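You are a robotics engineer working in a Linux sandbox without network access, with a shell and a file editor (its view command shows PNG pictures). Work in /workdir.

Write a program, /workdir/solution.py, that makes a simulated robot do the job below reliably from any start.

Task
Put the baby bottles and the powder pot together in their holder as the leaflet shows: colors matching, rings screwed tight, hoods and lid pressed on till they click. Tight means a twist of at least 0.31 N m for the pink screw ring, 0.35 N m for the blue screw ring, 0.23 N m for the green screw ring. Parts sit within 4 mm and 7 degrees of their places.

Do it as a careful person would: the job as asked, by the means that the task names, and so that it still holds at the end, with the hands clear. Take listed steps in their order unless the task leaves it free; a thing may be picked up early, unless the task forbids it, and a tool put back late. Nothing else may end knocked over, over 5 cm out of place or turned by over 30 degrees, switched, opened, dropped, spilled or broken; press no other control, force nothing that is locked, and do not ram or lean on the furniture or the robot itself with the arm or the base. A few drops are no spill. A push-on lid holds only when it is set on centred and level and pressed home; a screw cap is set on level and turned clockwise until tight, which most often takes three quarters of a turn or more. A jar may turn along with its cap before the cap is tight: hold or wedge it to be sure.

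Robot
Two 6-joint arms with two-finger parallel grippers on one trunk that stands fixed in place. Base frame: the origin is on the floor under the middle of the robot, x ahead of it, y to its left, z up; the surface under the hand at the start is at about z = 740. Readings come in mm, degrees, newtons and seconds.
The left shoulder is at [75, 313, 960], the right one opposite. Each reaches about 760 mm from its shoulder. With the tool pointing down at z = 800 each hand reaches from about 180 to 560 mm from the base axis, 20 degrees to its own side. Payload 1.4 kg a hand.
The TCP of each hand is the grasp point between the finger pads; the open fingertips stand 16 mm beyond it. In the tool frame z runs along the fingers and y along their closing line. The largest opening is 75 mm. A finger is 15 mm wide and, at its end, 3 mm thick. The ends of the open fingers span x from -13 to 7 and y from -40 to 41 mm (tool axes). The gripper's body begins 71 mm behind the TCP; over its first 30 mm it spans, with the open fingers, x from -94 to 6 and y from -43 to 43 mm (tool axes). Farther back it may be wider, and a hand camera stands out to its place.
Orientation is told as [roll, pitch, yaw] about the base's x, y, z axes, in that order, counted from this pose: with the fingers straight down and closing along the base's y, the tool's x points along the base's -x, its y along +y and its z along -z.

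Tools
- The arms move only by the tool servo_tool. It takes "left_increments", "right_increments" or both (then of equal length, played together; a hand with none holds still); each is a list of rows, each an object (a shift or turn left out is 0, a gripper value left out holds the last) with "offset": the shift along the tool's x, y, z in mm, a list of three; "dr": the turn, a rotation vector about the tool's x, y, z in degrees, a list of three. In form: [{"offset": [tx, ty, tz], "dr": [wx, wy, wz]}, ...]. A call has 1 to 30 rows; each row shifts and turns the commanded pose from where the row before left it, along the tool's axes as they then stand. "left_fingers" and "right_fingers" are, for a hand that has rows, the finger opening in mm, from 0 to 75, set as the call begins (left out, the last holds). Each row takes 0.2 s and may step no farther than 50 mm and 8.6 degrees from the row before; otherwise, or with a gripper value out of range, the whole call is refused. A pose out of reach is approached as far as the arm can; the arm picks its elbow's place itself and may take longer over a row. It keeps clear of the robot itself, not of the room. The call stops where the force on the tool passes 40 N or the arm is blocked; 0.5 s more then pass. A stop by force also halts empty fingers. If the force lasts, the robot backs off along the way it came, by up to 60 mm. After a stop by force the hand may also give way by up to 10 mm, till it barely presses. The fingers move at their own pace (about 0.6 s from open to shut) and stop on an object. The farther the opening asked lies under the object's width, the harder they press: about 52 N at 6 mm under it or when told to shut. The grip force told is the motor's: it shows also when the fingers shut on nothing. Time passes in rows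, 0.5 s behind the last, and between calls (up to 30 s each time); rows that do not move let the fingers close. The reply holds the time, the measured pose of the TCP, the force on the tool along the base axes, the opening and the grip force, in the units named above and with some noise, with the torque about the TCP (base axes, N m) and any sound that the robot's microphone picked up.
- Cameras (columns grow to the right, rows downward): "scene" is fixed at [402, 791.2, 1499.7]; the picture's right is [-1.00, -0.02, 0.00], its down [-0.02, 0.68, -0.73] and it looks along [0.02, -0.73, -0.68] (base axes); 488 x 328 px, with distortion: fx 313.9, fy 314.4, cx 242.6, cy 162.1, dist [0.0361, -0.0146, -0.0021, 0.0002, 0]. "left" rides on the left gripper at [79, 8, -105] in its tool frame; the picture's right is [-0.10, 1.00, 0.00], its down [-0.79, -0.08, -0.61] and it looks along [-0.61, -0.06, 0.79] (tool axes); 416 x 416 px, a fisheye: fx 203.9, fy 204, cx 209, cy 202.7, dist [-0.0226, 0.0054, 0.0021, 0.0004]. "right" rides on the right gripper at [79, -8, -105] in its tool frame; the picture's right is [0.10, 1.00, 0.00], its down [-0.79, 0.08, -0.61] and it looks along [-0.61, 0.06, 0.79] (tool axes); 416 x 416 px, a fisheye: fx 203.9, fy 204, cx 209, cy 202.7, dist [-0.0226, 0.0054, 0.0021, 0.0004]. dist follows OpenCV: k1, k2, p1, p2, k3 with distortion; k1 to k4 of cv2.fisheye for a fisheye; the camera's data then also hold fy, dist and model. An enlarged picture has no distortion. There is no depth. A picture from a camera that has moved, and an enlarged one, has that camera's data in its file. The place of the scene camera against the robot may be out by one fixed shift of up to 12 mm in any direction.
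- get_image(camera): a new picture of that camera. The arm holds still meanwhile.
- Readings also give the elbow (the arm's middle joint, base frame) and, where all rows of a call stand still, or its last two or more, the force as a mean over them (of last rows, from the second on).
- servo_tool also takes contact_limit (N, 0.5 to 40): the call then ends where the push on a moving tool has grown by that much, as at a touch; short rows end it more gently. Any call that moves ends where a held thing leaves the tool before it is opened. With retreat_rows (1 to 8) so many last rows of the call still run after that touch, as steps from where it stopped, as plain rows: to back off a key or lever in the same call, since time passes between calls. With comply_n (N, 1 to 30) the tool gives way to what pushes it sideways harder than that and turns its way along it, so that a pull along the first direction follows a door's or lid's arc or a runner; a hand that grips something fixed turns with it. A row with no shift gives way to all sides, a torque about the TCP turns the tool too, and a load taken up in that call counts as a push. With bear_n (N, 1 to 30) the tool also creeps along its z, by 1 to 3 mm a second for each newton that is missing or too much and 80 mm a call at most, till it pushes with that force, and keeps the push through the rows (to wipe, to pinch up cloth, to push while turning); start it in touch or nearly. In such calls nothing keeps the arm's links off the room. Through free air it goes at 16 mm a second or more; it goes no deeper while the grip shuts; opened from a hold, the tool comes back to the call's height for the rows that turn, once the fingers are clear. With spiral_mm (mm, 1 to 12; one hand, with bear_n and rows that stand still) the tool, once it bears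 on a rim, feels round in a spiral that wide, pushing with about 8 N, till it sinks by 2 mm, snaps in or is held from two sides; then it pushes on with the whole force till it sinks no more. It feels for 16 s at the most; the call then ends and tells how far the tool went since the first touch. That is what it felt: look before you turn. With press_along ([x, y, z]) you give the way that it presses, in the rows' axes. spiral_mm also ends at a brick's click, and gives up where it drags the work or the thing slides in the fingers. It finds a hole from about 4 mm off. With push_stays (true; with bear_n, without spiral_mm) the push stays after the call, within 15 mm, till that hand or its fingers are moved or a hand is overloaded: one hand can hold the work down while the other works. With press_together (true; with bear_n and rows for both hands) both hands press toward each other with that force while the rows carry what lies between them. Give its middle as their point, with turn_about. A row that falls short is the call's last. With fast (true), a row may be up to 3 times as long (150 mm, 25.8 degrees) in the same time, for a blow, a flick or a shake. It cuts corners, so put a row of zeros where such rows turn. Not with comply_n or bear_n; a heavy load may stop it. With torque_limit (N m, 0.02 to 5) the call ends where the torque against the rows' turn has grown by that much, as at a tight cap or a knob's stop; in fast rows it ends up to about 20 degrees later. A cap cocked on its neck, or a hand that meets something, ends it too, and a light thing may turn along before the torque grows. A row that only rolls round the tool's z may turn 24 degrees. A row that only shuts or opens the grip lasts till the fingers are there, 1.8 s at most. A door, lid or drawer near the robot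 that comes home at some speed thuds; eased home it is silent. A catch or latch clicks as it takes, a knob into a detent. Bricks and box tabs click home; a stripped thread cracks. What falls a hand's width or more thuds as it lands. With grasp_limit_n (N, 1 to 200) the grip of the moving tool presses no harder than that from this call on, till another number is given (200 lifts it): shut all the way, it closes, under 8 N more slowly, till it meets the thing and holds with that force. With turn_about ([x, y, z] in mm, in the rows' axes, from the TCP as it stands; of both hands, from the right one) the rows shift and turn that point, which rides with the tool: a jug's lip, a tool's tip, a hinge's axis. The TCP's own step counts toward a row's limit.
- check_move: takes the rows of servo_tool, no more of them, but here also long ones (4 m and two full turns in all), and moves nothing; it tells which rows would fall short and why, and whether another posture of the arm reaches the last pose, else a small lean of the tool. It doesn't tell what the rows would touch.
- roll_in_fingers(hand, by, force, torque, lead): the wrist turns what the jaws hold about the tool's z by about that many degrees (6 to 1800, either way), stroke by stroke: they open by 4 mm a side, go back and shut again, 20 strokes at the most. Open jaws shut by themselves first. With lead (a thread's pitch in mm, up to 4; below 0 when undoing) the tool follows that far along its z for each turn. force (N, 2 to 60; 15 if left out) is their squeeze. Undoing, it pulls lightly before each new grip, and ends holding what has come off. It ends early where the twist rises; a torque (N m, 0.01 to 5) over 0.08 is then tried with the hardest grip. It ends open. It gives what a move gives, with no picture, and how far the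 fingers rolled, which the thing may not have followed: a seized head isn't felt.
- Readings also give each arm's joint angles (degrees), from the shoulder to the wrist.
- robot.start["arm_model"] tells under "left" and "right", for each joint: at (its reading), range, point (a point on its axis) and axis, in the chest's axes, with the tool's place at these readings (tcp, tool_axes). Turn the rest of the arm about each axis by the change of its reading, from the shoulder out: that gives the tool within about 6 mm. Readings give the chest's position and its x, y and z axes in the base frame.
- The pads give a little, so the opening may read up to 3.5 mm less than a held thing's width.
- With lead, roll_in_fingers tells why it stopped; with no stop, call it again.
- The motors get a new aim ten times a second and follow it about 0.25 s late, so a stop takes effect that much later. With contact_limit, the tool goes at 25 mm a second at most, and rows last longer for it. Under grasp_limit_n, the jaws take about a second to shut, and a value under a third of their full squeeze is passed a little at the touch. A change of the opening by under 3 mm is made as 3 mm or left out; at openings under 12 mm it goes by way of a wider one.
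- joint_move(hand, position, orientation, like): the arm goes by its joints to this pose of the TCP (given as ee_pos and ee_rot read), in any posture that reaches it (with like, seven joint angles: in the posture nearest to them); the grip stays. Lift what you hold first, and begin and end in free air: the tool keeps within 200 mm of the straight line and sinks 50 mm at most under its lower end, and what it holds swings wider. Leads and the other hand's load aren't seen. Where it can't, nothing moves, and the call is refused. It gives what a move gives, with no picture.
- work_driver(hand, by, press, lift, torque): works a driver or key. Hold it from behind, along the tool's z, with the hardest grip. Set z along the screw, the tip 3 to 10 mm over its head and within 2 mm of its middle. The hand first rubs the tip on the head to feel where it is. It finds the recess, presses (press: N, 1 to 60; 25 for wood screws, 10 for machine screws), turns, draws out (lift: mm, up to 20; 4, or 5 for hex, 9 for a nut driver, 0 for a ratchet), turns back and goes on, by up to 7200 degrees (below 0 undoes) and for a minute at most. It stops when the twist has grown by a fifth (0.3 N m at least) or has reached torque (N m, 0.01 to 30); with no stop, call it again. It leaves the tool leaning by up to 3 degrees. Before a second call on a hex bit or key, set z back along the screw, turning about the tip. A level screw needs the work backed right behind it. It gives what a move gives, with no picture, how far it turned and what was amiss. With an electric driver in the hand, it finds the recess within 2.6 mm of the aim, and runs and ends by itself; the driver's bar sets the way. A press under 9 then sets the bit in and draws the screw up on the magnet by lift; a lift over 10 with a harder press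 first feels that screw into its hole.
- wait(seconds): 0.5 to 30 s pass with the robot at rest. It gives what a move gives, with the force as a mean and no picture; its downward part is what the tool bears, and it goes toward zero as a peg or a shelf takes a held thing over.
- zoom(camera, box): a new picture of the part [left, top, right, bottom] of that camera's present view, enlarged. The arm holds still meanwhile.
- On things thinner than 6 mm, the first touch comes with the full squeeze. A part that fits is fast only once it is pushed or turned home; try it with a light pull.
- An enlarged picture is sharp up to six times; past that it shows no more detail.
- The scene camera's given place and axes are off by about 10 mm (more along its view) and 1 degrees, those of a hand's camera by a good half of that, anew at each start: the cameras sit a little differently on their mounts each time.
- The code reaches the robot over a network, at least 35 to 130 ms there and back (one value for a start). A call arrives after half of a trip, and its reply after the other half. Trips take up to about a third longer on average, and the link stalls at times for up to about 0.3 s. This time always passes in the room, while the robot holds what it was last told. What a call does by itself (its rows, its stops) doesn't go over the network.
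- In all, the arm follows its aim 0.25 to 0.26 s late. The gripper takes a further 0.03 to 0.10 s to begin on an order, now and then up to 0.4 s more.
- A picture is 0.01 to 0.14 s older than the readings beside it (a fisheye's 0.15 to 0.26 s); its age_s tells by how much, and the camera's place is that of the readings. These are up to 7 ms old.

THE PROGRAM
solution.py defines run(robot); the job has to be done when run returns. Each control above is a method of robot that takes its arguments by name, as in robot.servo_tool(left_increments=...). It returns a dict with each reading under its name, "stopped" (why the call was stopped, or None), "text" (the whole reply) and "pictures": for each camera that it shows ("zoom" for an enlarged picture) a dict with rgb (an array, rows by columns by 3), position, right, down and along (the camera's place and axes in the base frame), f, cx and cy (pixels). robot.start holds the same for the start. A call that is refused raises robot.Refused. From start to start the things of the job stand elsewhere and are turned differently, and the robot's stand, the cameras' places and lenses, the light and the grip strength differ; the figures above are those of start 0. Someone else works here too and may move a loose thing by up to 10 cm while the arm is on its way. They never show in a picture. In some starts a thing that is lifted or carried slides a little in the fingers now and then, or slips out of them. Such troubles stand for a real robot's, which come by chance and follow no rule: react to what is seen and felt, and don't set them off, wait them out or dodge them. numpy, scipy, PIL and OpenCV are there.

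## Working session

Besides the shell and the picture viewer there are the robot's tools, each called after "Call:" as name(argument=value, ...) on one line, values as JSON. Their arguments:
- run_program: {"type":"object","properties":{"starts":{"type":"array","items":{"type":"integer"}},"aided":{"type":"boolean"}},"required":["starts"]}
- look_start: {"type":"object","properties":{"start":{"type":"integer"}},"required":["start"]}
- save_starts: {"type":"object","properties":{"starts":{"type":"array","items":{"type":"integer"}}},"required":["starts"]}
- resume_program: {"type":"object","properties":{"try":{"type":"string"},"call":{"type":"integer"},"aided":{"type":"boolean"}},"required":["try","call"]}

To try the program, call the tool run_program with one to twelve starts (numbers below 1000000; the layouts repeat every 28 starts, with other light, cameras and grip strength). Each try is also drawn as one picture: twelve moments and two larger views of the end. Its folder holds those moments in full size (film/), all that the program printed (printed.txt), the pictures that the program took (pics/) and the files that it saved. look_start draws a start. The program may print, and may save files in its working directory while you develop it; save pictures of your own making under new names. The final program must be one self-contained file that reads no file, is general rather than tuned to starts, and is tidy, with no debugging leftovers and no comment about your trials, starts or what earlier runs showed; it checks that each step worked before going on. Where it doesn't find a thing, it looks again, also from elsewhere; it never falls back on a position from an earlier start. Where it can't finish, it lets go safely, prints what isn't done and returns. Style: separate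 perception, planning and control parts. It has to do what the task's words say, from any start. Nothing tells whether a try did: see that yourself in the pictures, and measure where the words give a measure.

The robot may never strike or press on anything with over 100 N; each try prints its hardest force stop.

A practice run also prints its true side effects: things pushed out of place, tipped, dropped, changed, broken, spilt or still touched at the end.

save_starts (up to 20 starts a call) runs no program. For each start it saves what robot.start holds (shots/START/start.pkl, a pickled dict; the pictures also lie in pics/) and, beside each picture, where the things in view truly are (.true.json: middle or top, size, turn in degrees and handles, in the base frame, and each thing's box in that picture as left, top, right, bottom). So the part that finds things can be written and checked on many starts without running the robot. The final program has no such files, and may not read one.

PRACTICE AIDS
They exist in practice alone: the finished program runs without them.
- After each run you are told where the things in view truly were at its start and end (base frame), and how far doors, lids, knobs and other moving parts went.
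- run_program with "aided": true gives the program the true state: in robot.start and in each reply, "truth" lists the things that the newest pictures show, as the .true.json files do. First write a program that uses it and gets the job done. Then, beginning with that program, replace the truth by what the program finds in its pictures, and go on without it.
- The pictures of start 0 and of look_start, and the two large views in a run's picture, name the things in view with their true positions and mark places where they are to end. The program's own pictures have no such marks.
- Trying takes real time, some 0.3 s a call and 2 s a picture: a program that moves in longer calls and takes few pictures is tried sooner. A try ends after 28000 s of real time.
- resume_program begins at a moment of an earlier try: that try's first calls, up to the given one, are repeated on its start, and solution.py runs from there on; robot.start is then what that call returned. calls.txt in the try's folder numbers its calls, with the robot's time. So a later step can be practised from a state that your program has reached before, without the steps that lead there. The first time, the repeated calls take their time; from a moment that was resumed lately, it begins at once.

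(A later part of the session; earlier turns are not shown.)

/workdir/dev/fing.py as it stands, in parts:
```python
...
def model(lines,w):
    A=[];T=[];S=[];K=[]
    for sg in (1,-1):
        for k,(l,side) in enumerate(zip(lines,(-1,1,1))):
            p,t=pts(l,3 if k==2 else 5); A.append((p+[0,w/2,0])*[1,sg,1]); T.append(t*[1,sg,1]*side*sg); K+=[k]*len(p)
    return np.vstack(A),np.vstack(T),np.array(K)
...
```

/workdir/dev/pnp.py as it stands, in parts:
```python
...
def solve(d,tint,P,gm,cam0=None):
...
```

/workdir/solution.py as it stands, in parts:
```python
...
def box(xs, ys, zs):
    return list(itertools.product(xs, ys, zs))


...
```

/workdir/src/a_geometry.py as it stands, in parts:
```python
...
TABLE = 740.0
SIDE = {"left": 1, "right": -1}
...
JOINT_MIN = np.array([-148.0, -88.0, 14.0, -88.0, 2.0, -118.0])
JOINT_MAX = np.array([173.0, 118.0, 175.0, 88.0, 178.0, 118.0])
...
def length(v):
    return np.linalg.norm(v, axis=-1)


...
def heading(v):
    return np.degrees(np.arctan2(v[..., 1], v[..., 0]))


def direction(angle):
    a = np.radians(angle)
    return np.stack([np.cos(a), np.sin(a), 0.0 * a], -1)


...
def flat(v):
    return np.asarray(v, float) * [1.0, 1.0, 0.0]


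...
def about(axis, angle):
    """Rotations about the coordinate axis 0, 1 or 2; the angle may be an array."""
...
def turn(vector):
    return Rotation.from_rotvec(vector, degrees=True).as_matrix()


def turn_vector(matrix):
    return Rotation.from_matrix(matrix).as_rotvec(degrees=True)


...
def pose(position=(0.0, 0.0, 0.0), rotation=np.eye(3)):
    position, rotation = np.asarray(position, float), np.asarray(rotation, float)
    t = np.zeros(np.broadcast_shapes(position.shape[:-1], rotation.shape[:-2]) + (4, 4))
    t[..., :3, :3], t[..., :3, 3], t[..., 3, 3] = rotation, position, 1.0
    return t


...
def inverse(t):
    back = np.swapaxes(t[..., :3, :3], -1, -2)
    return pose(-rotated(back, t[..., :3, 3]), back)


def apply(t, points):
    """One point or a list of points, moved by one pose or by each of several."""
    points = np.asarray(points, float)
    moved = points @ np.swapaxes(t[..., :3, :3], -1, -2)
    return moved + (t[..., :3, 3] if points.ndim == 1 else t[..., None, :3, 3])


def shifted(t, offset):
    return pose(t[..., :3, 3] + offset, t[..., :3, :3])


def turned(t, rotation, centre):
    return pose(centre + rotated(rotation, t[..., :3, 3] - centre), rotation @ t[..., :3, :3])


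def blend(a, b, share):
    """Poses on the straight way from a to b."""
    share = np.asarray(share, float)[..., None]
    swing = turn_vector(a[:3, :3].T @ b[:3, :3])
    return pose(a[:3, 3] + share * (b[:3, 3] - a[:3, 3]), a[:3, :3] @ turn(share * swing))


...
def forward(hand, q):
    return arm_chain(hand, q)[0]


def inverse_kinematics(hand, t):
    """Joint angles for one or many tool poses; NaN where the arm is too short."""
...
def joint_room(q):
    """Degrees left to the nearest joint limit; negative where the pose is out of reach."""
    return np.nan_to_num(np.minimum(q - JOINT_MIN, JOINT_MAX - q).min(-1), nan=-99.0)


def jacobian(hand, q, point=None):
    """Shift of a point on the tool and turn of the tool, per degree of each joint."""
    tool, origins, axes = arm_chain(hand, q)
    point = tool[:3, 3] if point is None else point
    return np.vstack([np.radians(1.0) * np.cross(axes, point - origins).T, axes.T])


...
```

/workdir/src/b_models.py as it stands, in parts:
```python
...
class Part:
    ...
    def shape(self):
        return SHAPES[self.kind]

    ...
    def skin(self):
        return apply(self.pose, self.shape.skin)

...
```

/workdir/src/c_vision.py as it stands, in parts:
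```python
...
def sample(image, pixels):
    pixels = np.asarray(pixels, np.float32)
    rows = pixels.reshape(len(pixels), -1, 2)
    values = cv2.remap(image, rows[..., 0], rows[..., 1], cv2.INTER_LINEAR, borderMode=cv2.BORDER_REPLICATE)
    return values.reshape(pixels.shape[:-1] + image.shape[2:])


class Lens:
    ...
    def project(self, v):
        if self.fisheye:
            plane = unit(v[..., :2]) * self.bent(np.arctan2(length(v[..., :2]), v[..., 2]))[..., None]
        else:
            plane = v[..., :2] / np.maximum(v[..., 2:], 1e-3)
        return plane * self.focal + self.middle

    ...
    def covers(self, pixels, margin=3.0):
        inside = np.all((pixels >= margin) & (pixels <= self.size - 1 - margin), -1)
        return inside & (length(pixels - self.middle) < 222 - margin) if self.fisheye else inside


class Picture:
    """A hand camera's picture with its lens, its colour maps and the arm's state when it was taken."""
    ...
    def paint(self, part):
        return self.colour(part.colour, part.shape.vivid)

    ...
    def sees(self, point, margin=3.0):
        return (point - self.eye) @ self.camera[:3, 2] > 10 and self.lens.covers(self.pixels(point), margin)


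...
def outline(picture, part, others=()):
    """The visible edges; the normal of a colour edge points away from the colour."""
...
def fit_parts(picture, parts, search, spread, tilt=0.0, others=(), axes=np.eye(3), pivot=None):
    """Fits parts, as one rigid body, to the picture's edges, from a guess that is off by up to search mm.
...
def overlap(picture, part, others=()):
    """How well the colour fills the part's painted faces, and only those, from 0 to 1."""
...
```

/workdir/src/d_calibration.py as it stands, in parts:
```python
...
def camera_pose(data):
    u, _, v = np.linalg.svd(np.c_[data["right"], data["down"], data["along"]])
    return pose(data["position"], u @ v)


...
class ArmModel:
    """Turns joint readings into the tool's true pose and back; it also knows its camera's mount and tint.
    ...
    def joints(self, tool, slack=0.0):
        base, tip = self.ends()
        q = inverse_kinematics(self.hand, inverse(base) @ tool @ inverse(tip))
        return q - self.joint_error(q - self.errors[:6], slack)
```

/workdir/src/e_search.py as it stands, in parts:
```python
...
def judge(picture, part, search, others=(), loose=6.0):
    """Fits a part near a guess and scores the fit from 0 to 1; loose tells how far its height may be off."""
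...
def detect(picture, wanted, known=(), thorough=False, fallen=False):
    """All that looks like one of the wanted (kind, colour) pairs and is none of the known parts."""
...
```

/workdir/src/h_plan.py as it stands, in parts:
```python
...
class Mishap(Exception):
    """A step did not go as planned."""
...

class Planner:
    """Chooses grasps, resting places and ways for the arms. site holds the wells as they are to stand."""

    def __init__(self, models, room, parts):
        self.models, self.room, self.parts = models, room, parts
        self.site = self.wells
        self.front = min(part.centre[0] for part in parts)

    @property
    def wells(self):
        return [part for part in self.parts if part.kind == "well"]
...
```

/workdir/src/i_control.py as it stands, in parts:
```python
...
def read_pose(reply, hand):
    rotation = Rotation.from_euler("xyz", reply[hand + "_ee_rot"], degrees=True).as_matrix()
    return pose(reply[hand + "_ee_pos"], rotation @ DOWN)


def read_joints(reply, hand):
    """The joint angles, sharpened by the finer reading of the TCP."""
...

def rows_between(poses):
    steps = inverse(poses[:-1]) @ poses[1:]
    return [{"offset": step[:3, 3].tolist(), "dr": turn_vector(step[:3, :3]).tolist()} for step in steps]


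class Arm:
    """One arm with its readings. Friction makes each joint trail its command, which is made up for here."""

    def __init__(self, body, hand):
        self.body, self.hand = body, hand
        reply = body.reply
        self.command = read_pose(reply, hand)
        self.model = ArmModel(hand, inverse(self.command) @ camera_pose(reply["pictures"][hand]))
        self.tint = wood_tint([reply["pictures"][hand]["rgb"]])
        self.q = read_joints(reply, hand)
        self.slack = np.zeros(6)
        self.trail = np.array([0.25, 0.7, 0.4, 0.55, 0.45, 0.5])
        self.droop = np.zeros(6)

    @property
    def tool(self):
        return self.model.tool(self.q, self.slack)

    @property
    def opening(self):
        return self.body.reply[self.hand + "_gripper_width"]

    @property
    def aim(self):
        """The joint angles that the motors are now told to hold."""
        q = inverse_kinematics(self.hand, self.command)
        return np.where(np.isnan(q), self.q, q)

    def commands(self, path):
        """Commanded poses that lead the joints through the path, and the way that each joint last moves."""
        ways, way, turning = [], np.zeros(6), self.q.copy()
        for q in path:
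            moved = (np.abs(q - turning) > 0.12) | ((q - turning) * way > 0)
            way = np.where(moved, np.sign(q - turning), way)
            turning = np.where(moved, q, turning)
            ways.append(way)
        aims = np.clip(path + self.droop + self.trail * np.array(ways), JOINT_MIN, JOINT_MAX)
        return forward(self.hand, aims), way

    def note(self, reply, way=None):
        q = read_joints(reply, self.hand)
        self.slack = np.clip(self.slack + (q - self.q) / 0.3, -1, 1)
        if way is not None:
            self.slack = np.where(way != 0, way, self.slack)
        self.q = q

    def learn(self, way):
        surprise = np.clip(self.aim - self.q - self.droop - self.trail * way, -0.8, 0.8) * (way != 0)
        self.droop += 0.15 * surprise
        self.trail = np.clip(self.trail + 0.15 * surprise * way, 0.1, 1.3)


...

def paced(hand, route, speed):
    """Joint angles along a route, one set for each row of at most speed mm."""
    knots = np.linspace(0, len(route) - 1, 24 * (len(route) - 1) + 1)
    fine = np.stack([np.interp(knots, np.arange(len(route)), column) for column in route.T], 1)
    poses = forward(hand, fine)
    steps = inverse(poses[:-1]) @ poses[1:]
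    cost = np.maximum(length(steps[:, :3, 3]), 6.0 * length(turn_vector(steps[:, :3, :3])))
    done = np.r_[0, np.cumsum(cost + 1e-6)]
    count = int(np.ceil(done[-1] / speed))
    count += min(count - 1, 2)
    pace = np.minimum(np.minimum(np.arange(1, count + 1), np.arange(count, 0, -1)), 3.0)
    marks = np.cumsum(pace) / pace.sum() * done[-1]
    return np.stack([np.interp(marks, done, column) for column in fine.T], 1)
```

```bash
cd /workdir && cat > src/g_closeup.py <<'E'


# =============================================================================
# Perception: close looks and things that have moved
# =============================================================================

def framing(lens, camera, parts, margin):
    """The square of a camera's view that holds the parts, with a margin in mm."""
    points = apply(inverse(camera), np.vstack([part.skin for part in parts]))
    pixels = lens.project(points)
    low, high = pixels.min(0), pixels.max(0)
    half = np.clip(max(high - low) / 2 + margin * lens.focal[0] / length(points.mean(0)), 35, 130)
    middle = np.clip((low + high) / 2, half, lens.size - half)
    return np.round(np.r_[middle - half, middle + half]).astype(int).tolist()


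def grounded(part):
    """The part's pose, put on the table if it is seen in it or barely over it."""
    gap = part.skin[:, 2].min() - TABLE
    return shifted(part.pose, -gap * Z) if gap < 4 else part.pose


def shift_all(parts, motion):
    for part in parts:
        part.pose = motion @ part.pose


def level_part(motion, point):
    """What a motion does within the table's plane, at a point."""
    return shifted(turned(pose(), about(2, heading(motion[:3, 0])), point), flat(apply(motion, point) - point))


def fit_tilted(picture, part, others, search, spread, tilt, axes=np.eye(3), pivot=None):
    """The part as it is fitted with the given freedom, and the score of that."""
    fit = fit_parts(picture, [part], search, spread, tilt, others, axes, pivot)
    found = part.at(fit.motion @ part.pose)
    return found, float(np.sqrt(fit.quality * overlap(picture, found, others)))


def fit_held(picture, part):
    """The part as it truly sits between the fingers, where it may have slid and swung."""
    axes, pivot = picture.tool[:3, :3], apply(picture.tool, 8.0 * Z)
    swing = (2, 5, 5) if part.kind == "vent" else (0.7, 2, 0.7)
    best = fit_tilted(picture, part, (), 6.0, (4, 1, 4), swing, axes, pivot)
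    for angle in (0, -12, 12, -26, 26):
        if best[1] < 0.6:
            guess = part.at(turned(part.pose, turn(angle * axes[:, 1]), pivot))
            found, score = fit_tilted(picture, guess, (), 16.0, (10, 1, 10), (2, 6, 2), axes, pivot)
            best = max(best, (found, score - 0.08), key=lambda option: option[1])
    return best


def rim_search(picture, wells):
    """The motion that best lays the wells' rims on their colours, within a hand's width of where they were."""
    cell, middle, azimuth = 4.0, np.mean([well.foot for well in wells], 0), heading(wells[0].pose[:3, 0])
    line = cell * np.arange(-70, 71)
    pixels = picture.pixels(middle + np.reshape(box(line, line, [wells[0].shape.height]), (len(line), -1, 3)))
    rim = (np.abs(np.hypot(*np.indices((19, 19)) - 9) * cell - 30) < 2.6).astype(np.float32)
    moves = np.array(box(line[42:-42], line[42:-42], np.arange(-60.0, 61.0, 3.0)))
    scores = 0.0
    for well, offset in zip(wells, WELL_OFFSETS):
        match = cv2.filter2D(sample(picture.paint(well), pixels) * picture.lens.covers(pixels), -1, rim)
        at = np.round((moves + offset * direction(azimuth + moves[:, 2]))[:, :2] / cell).astype(int) + 70
        scores = scores + match[at[:, 0], at[:, 1]]
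    move = moves[scores.argmax()]
    return shifted(turned(pose(), about(2, move[2]), middle), flat(move))


def follow_holder(picture, fixed, others):
    """Moves the wells and what is in them to where the picture shows them; tells if they may be lost."""
    wells = [part for part in fixed if part.kind == "well"]
    middle = np.mean([well.foot for well in wells], 0)

    def fitted(motion):
        moved = [part.at(motion @ part.pose) for part in fixed]
        fit = fit_parts(picture, [p for p in moved if p.kind == "well"], 9.0, (15, 15, 2), (0, 0, 4),
                        others + [p for p in moved if p.kind != "well"])
        return fit.quality, level_part(fit.motion @ motion, middle)

    shown = sum(outline(picture, well, others + [p for p in fixed if p is not well]).share
                for well in wells if length(well.foot - picture.eye) < 430 and picture.sees(well.centre, -20))
    if shown < 1.2:
        return False
    quality, motion = fitted(pose())
    if quality < 0.45:
        second = fitted(rim_search(picture, wells))
        quality, motion = second if second[0] > quality + 0.12 else (quality, motion)
    if quality > 0.4:
        shift_all(fixed, motion)
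    return quality < 0.25


def follow_part(picture, part, others):
    """Moves a loose part to where the picture shows it; tells if it is gone from its place to nowhere in view."""
    if (length(part.centre - picture.eye) > 430 or not picture.sees(part.centre, 15)
            or outline(picture, part, others).share < 0.7):
        return False
    best = judge(picture, part, 8.0, others, 2.0)
    if best.score < 0.45:
        near = [s for s in detect(picture, [(part.kind, part.colour)], others, True)
                if length(s.part.centre - part.centre) < 150 and s.score > max(0.55, best.score + 0.2)]
        best = max([best] + near, key=lambda sighting: sighting.score)
    if best.score > 0.55 and length(flat(best.part.centre - part.centre)) > 5:
        part.pose = grounded(best.part)
    return best.score < 0.15


def review(picture, parts, carried):
    """Brings the parts' places up to date with a wide picture, and tells which ones it misses."""
    fixed = [part for part in parts if not part.loose and part not in carried]
    gone = fixed if fixed and follow_holder(picture, fixed, [p for p in parts if p not in fixed]) else []
    return gone + [part for part in parts if part.loose and part not in carried
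                   and follow_part(picture, part, [p for p in parts if p is not part])]
E
python3 - <<'E'
p='/workdir/src/i_control.py'; s=open(p).read()
paced=s[s.index("def paced("):]
head=s[:s.index("class Arm:")]
new=head+'''class Arm:
    """One arm with its readings. Friction makes each joint trail its command, which is made up for here."""

    def __init__(self, body, hand):
        self.body, self.hand = body, hand
        picture = body.reply["pictures"][hand]
        self.lens = Lens(picture)
        self.model = ArmModel(hand, inverse(read_pose(body.reply, hand)) @ camera_pose(picture))
        self.q, self.command = read_joints(body.reply, hand), None
        self.slack, self.droop = np.zeros(6), np.zeros(6)
        self.trail = np.array([0.25, 0.7, 0.4, 0.55, 0.45, 0.5])

    @property
    def tool(self):
        return self.model.tool(self.q, self.slack)

    @property
    def opening(self):
        return self.reading("gripper_width")

    @property
    def aim(self):
        """The joint angles that the motors are now told to hold."""
        q = inverse_kinematics(self.hand, self.command)
        return np.where(np.isnan(q), self.q, q)

    def reading(self, name):
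        return self.body.reply[f"{self.hand}_{name}"]

    def note(self, way):
        q = read_joints(self.body.reply, self.hand)
        self.slack = np.where(way != 0, way, np.clip(self.slack + (q - self.q) / 0.3, -1, 1))
        self.q = q

    def learn(self, way):
        surprise = np.clip(self.aim - self.q - self.droop - self.trail * way, -0.8, 0.8) * (way != 0)
        self.droop += 0.15 * surprise
        self.trail = np.clip(self.trail + 0.15 * surprise * way, 0.1, 1.3)

    def relax(self):
        """After a stop or a push the commanded pose is not known; this sets it to the measured one."""
        if self.command is None:
            self.command = read_pose(self.body.reply, self.hand)
            self.body.call("joint_move", hand=self.hand, position=self.reading("ee_pos"),
                           orientation=self.reading("ee_rot"), like=self.reading("joint angles"))

    def steps(self, route, speed):
        """The steps of the commanded pose that lead the joints along a route, and the way that each last moves."""
        self.relax()
        path = paced(self.hand, np.vstack([self.q, route]), speed)
        ways, way, turning = [], np.zeros(6), self.q.copy()
        for q in path:
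            moved = (np.abs(q - turning) > 0.12) | ((q - turning) * way > 0)
            way = np.where(moved, np.sign(q - turning), way)
            turning = np.where(moved, q, turning)
            ways.append(way)
        aims = np.clip(path + self.droop + self.trail * np.array(ways), JOINT_MIN, JOINT_MAX)
        return steps_between(np.concatenate([self.command[None], forward(self.hand, aims)])), way

    def move(self, route, speed=40.0, **options):
        return self.body.move({self.hand: route}, speed, **options)

    def line(self, *tools, speed=22.0, **options):
        """Moves the tool straight from pose to pose; tells why it stopped, if it did."""
        ends = [self.tool, *tools]
        path = self.model.joints(np.concatenate([blend(a, b, np.linspace(0.2, 1, 5)) for a, b in zip(ends, tools)]))
        if joint_room(path).min() < -2:
            raise Mishap("it is out of reach")
        return self.move(path, speed, **options)

    def centre(self, point, target, within):
        """Brings a point in tool axes over a target with the wrist's joints, which have the least friction."""
        for _ in range(3):
            miss = (target - apply(self.tool, point))[:2]
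            if length(miss) < within:
                break
            self.relax()
            slope = jacobian(self.hand, self.q, apply(forward(self.hand, self.q), point))[:2, 3:5]
            change = np.clip(np.linalg.solve(slope.T @ slope + 0.2 * np.eye(2), slope.T @ miss), -1.5, 1.5)
            way = np.r_[0, 0, 0, np.sign(change) * (np.abs(change) > 0.1), 0]
            goal = np.where(way != 0, self.q + np.r_[0, 0, 0, change, 0] + self.droop + self.trail * way, self.aim)
            run_up = goal - way * (2 * self.trail + 0.9)
            commands = forward(self.hand, np.array([self.aim, run_up, run_up, (run_up + goal) / 2, goal]))
            self.body.play({self.hand: steps_between(commands)}, {self.hand: way})

    def hold(self, rows, **options):
        return self.body.play({self.hand: rows * [pose()]}, **options)

    def open(self, width):
        self.relax()
        self.hold(2, **{self.hand + "_fingers": float(width)})

    def shut(self, force):
        self.hold(6, grasp_limit_n=force, **{self.hand + "_fingers": 0})

    def bear(self, force, steps, **options):
        """Makes steps while the tool pushes straight down with a force; tells why it stopped, if it did."""
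        return self.body.play({self.hand: steps}, bear_n=force, press_along=(-self.tool[2, :3]).tolist(), **options)

    def picture(self):
        return Picture(self.body.call("get_image", camera=self.hand)["pictures"][self.hand], self)

    def enlarged(self, region):
        return self.body.call("zoom", camera=self.hand, box=region)["pictures"]["zoom"]

    def close_up(self, parts, margin):
        return Picture(self.enlarged(framing(self.lens, self.tool @ self.model.mount, parts, margin)), self)


class Body:
    """The robot's controls, with the state of both arms kept up to date. sounds is all that it has heard."""

    def __init__(self, robot):
        self.robot, self.reply, self.sounds = robot, robot.start, []
        self.arms = {hand: Arm(self, hand) for hand in SIDE}

    def call(self, control, ways=None, **arguments):
        try:
            reply = getattr(self.robot, control)(**arguments)
        except self.robot.Refused as refusal:
            raise Mishap(f"a call was refused ({refusal})") from refusal
        if reply.get("heard"):
            self.sounds.append(str(reply["heard"]))
        if "left_ee_pos" in reply:
            self.reply = reply
            for hand, arm in self.arms.items():
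                arm.note((ways or {}).get(hand, np.zeros(6)))
        return reply

    def play(self, steps, ways=None, **options):
        """Plays a list of steps for each moving hand; tells why it stopped, if it did."""
        count = max(len(own) for own in steps.values())
        for first in range(0, count, 30):
            chunks = {hand: [*own, *count * [pose()]][first:min(first + 30, count)] for hand, own in steps.items()}
            rows = {hand + "_increments": [{"offset": step[:3, 3].tolist(), "dr": turn_vector(step[:3, :3]).tolist()}
                                           for step in chunk] for hand, chunk in chunks.items()}
            stopped = self.call("servo_tool", ways, **rows, **options)["stopped"]
            for hand, chunk in chunks.items():
                arm = self.arms[hand]
                known = arm.command is not None and not stopped and "bear_n" not in options
                arm.command = np.linalg.multi_dot([arm.command, *chunk]) if known else None
            if stopped:
                return stopped
        return None

    def move(self, routes, speed=40.0, **options):
        """Moves each hand through its list of joint angles, easing in and out; tells why it stopped, if it did."""
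        steps, ways = {}, {}
        for hand, route in routes.items():
            steps[hand], ways[hand] = self.arms[hand].steps(route, speed)
        stopped = self.play(steps, ways, **options)
        if not stopped:
            for hand in routes:
                self.arms[hand].learn(ways[hand])
        return stopped
'''
old=new[new.index("def rows_between"):new.index("class Arm:")]
new=new.replace(old,'''def steps_between(poses):
    return list(inverse(poses[:-1]) @ poses[1:])


''')
open(p,'w').write(new)
p='/workdir/src/h_plan.py'; s=open(p).read()
s=s.replace("class Planner:",paced+"\n\nclass Planner:")
open(p,'w').write(s)
E
```

```text
(no output)
```

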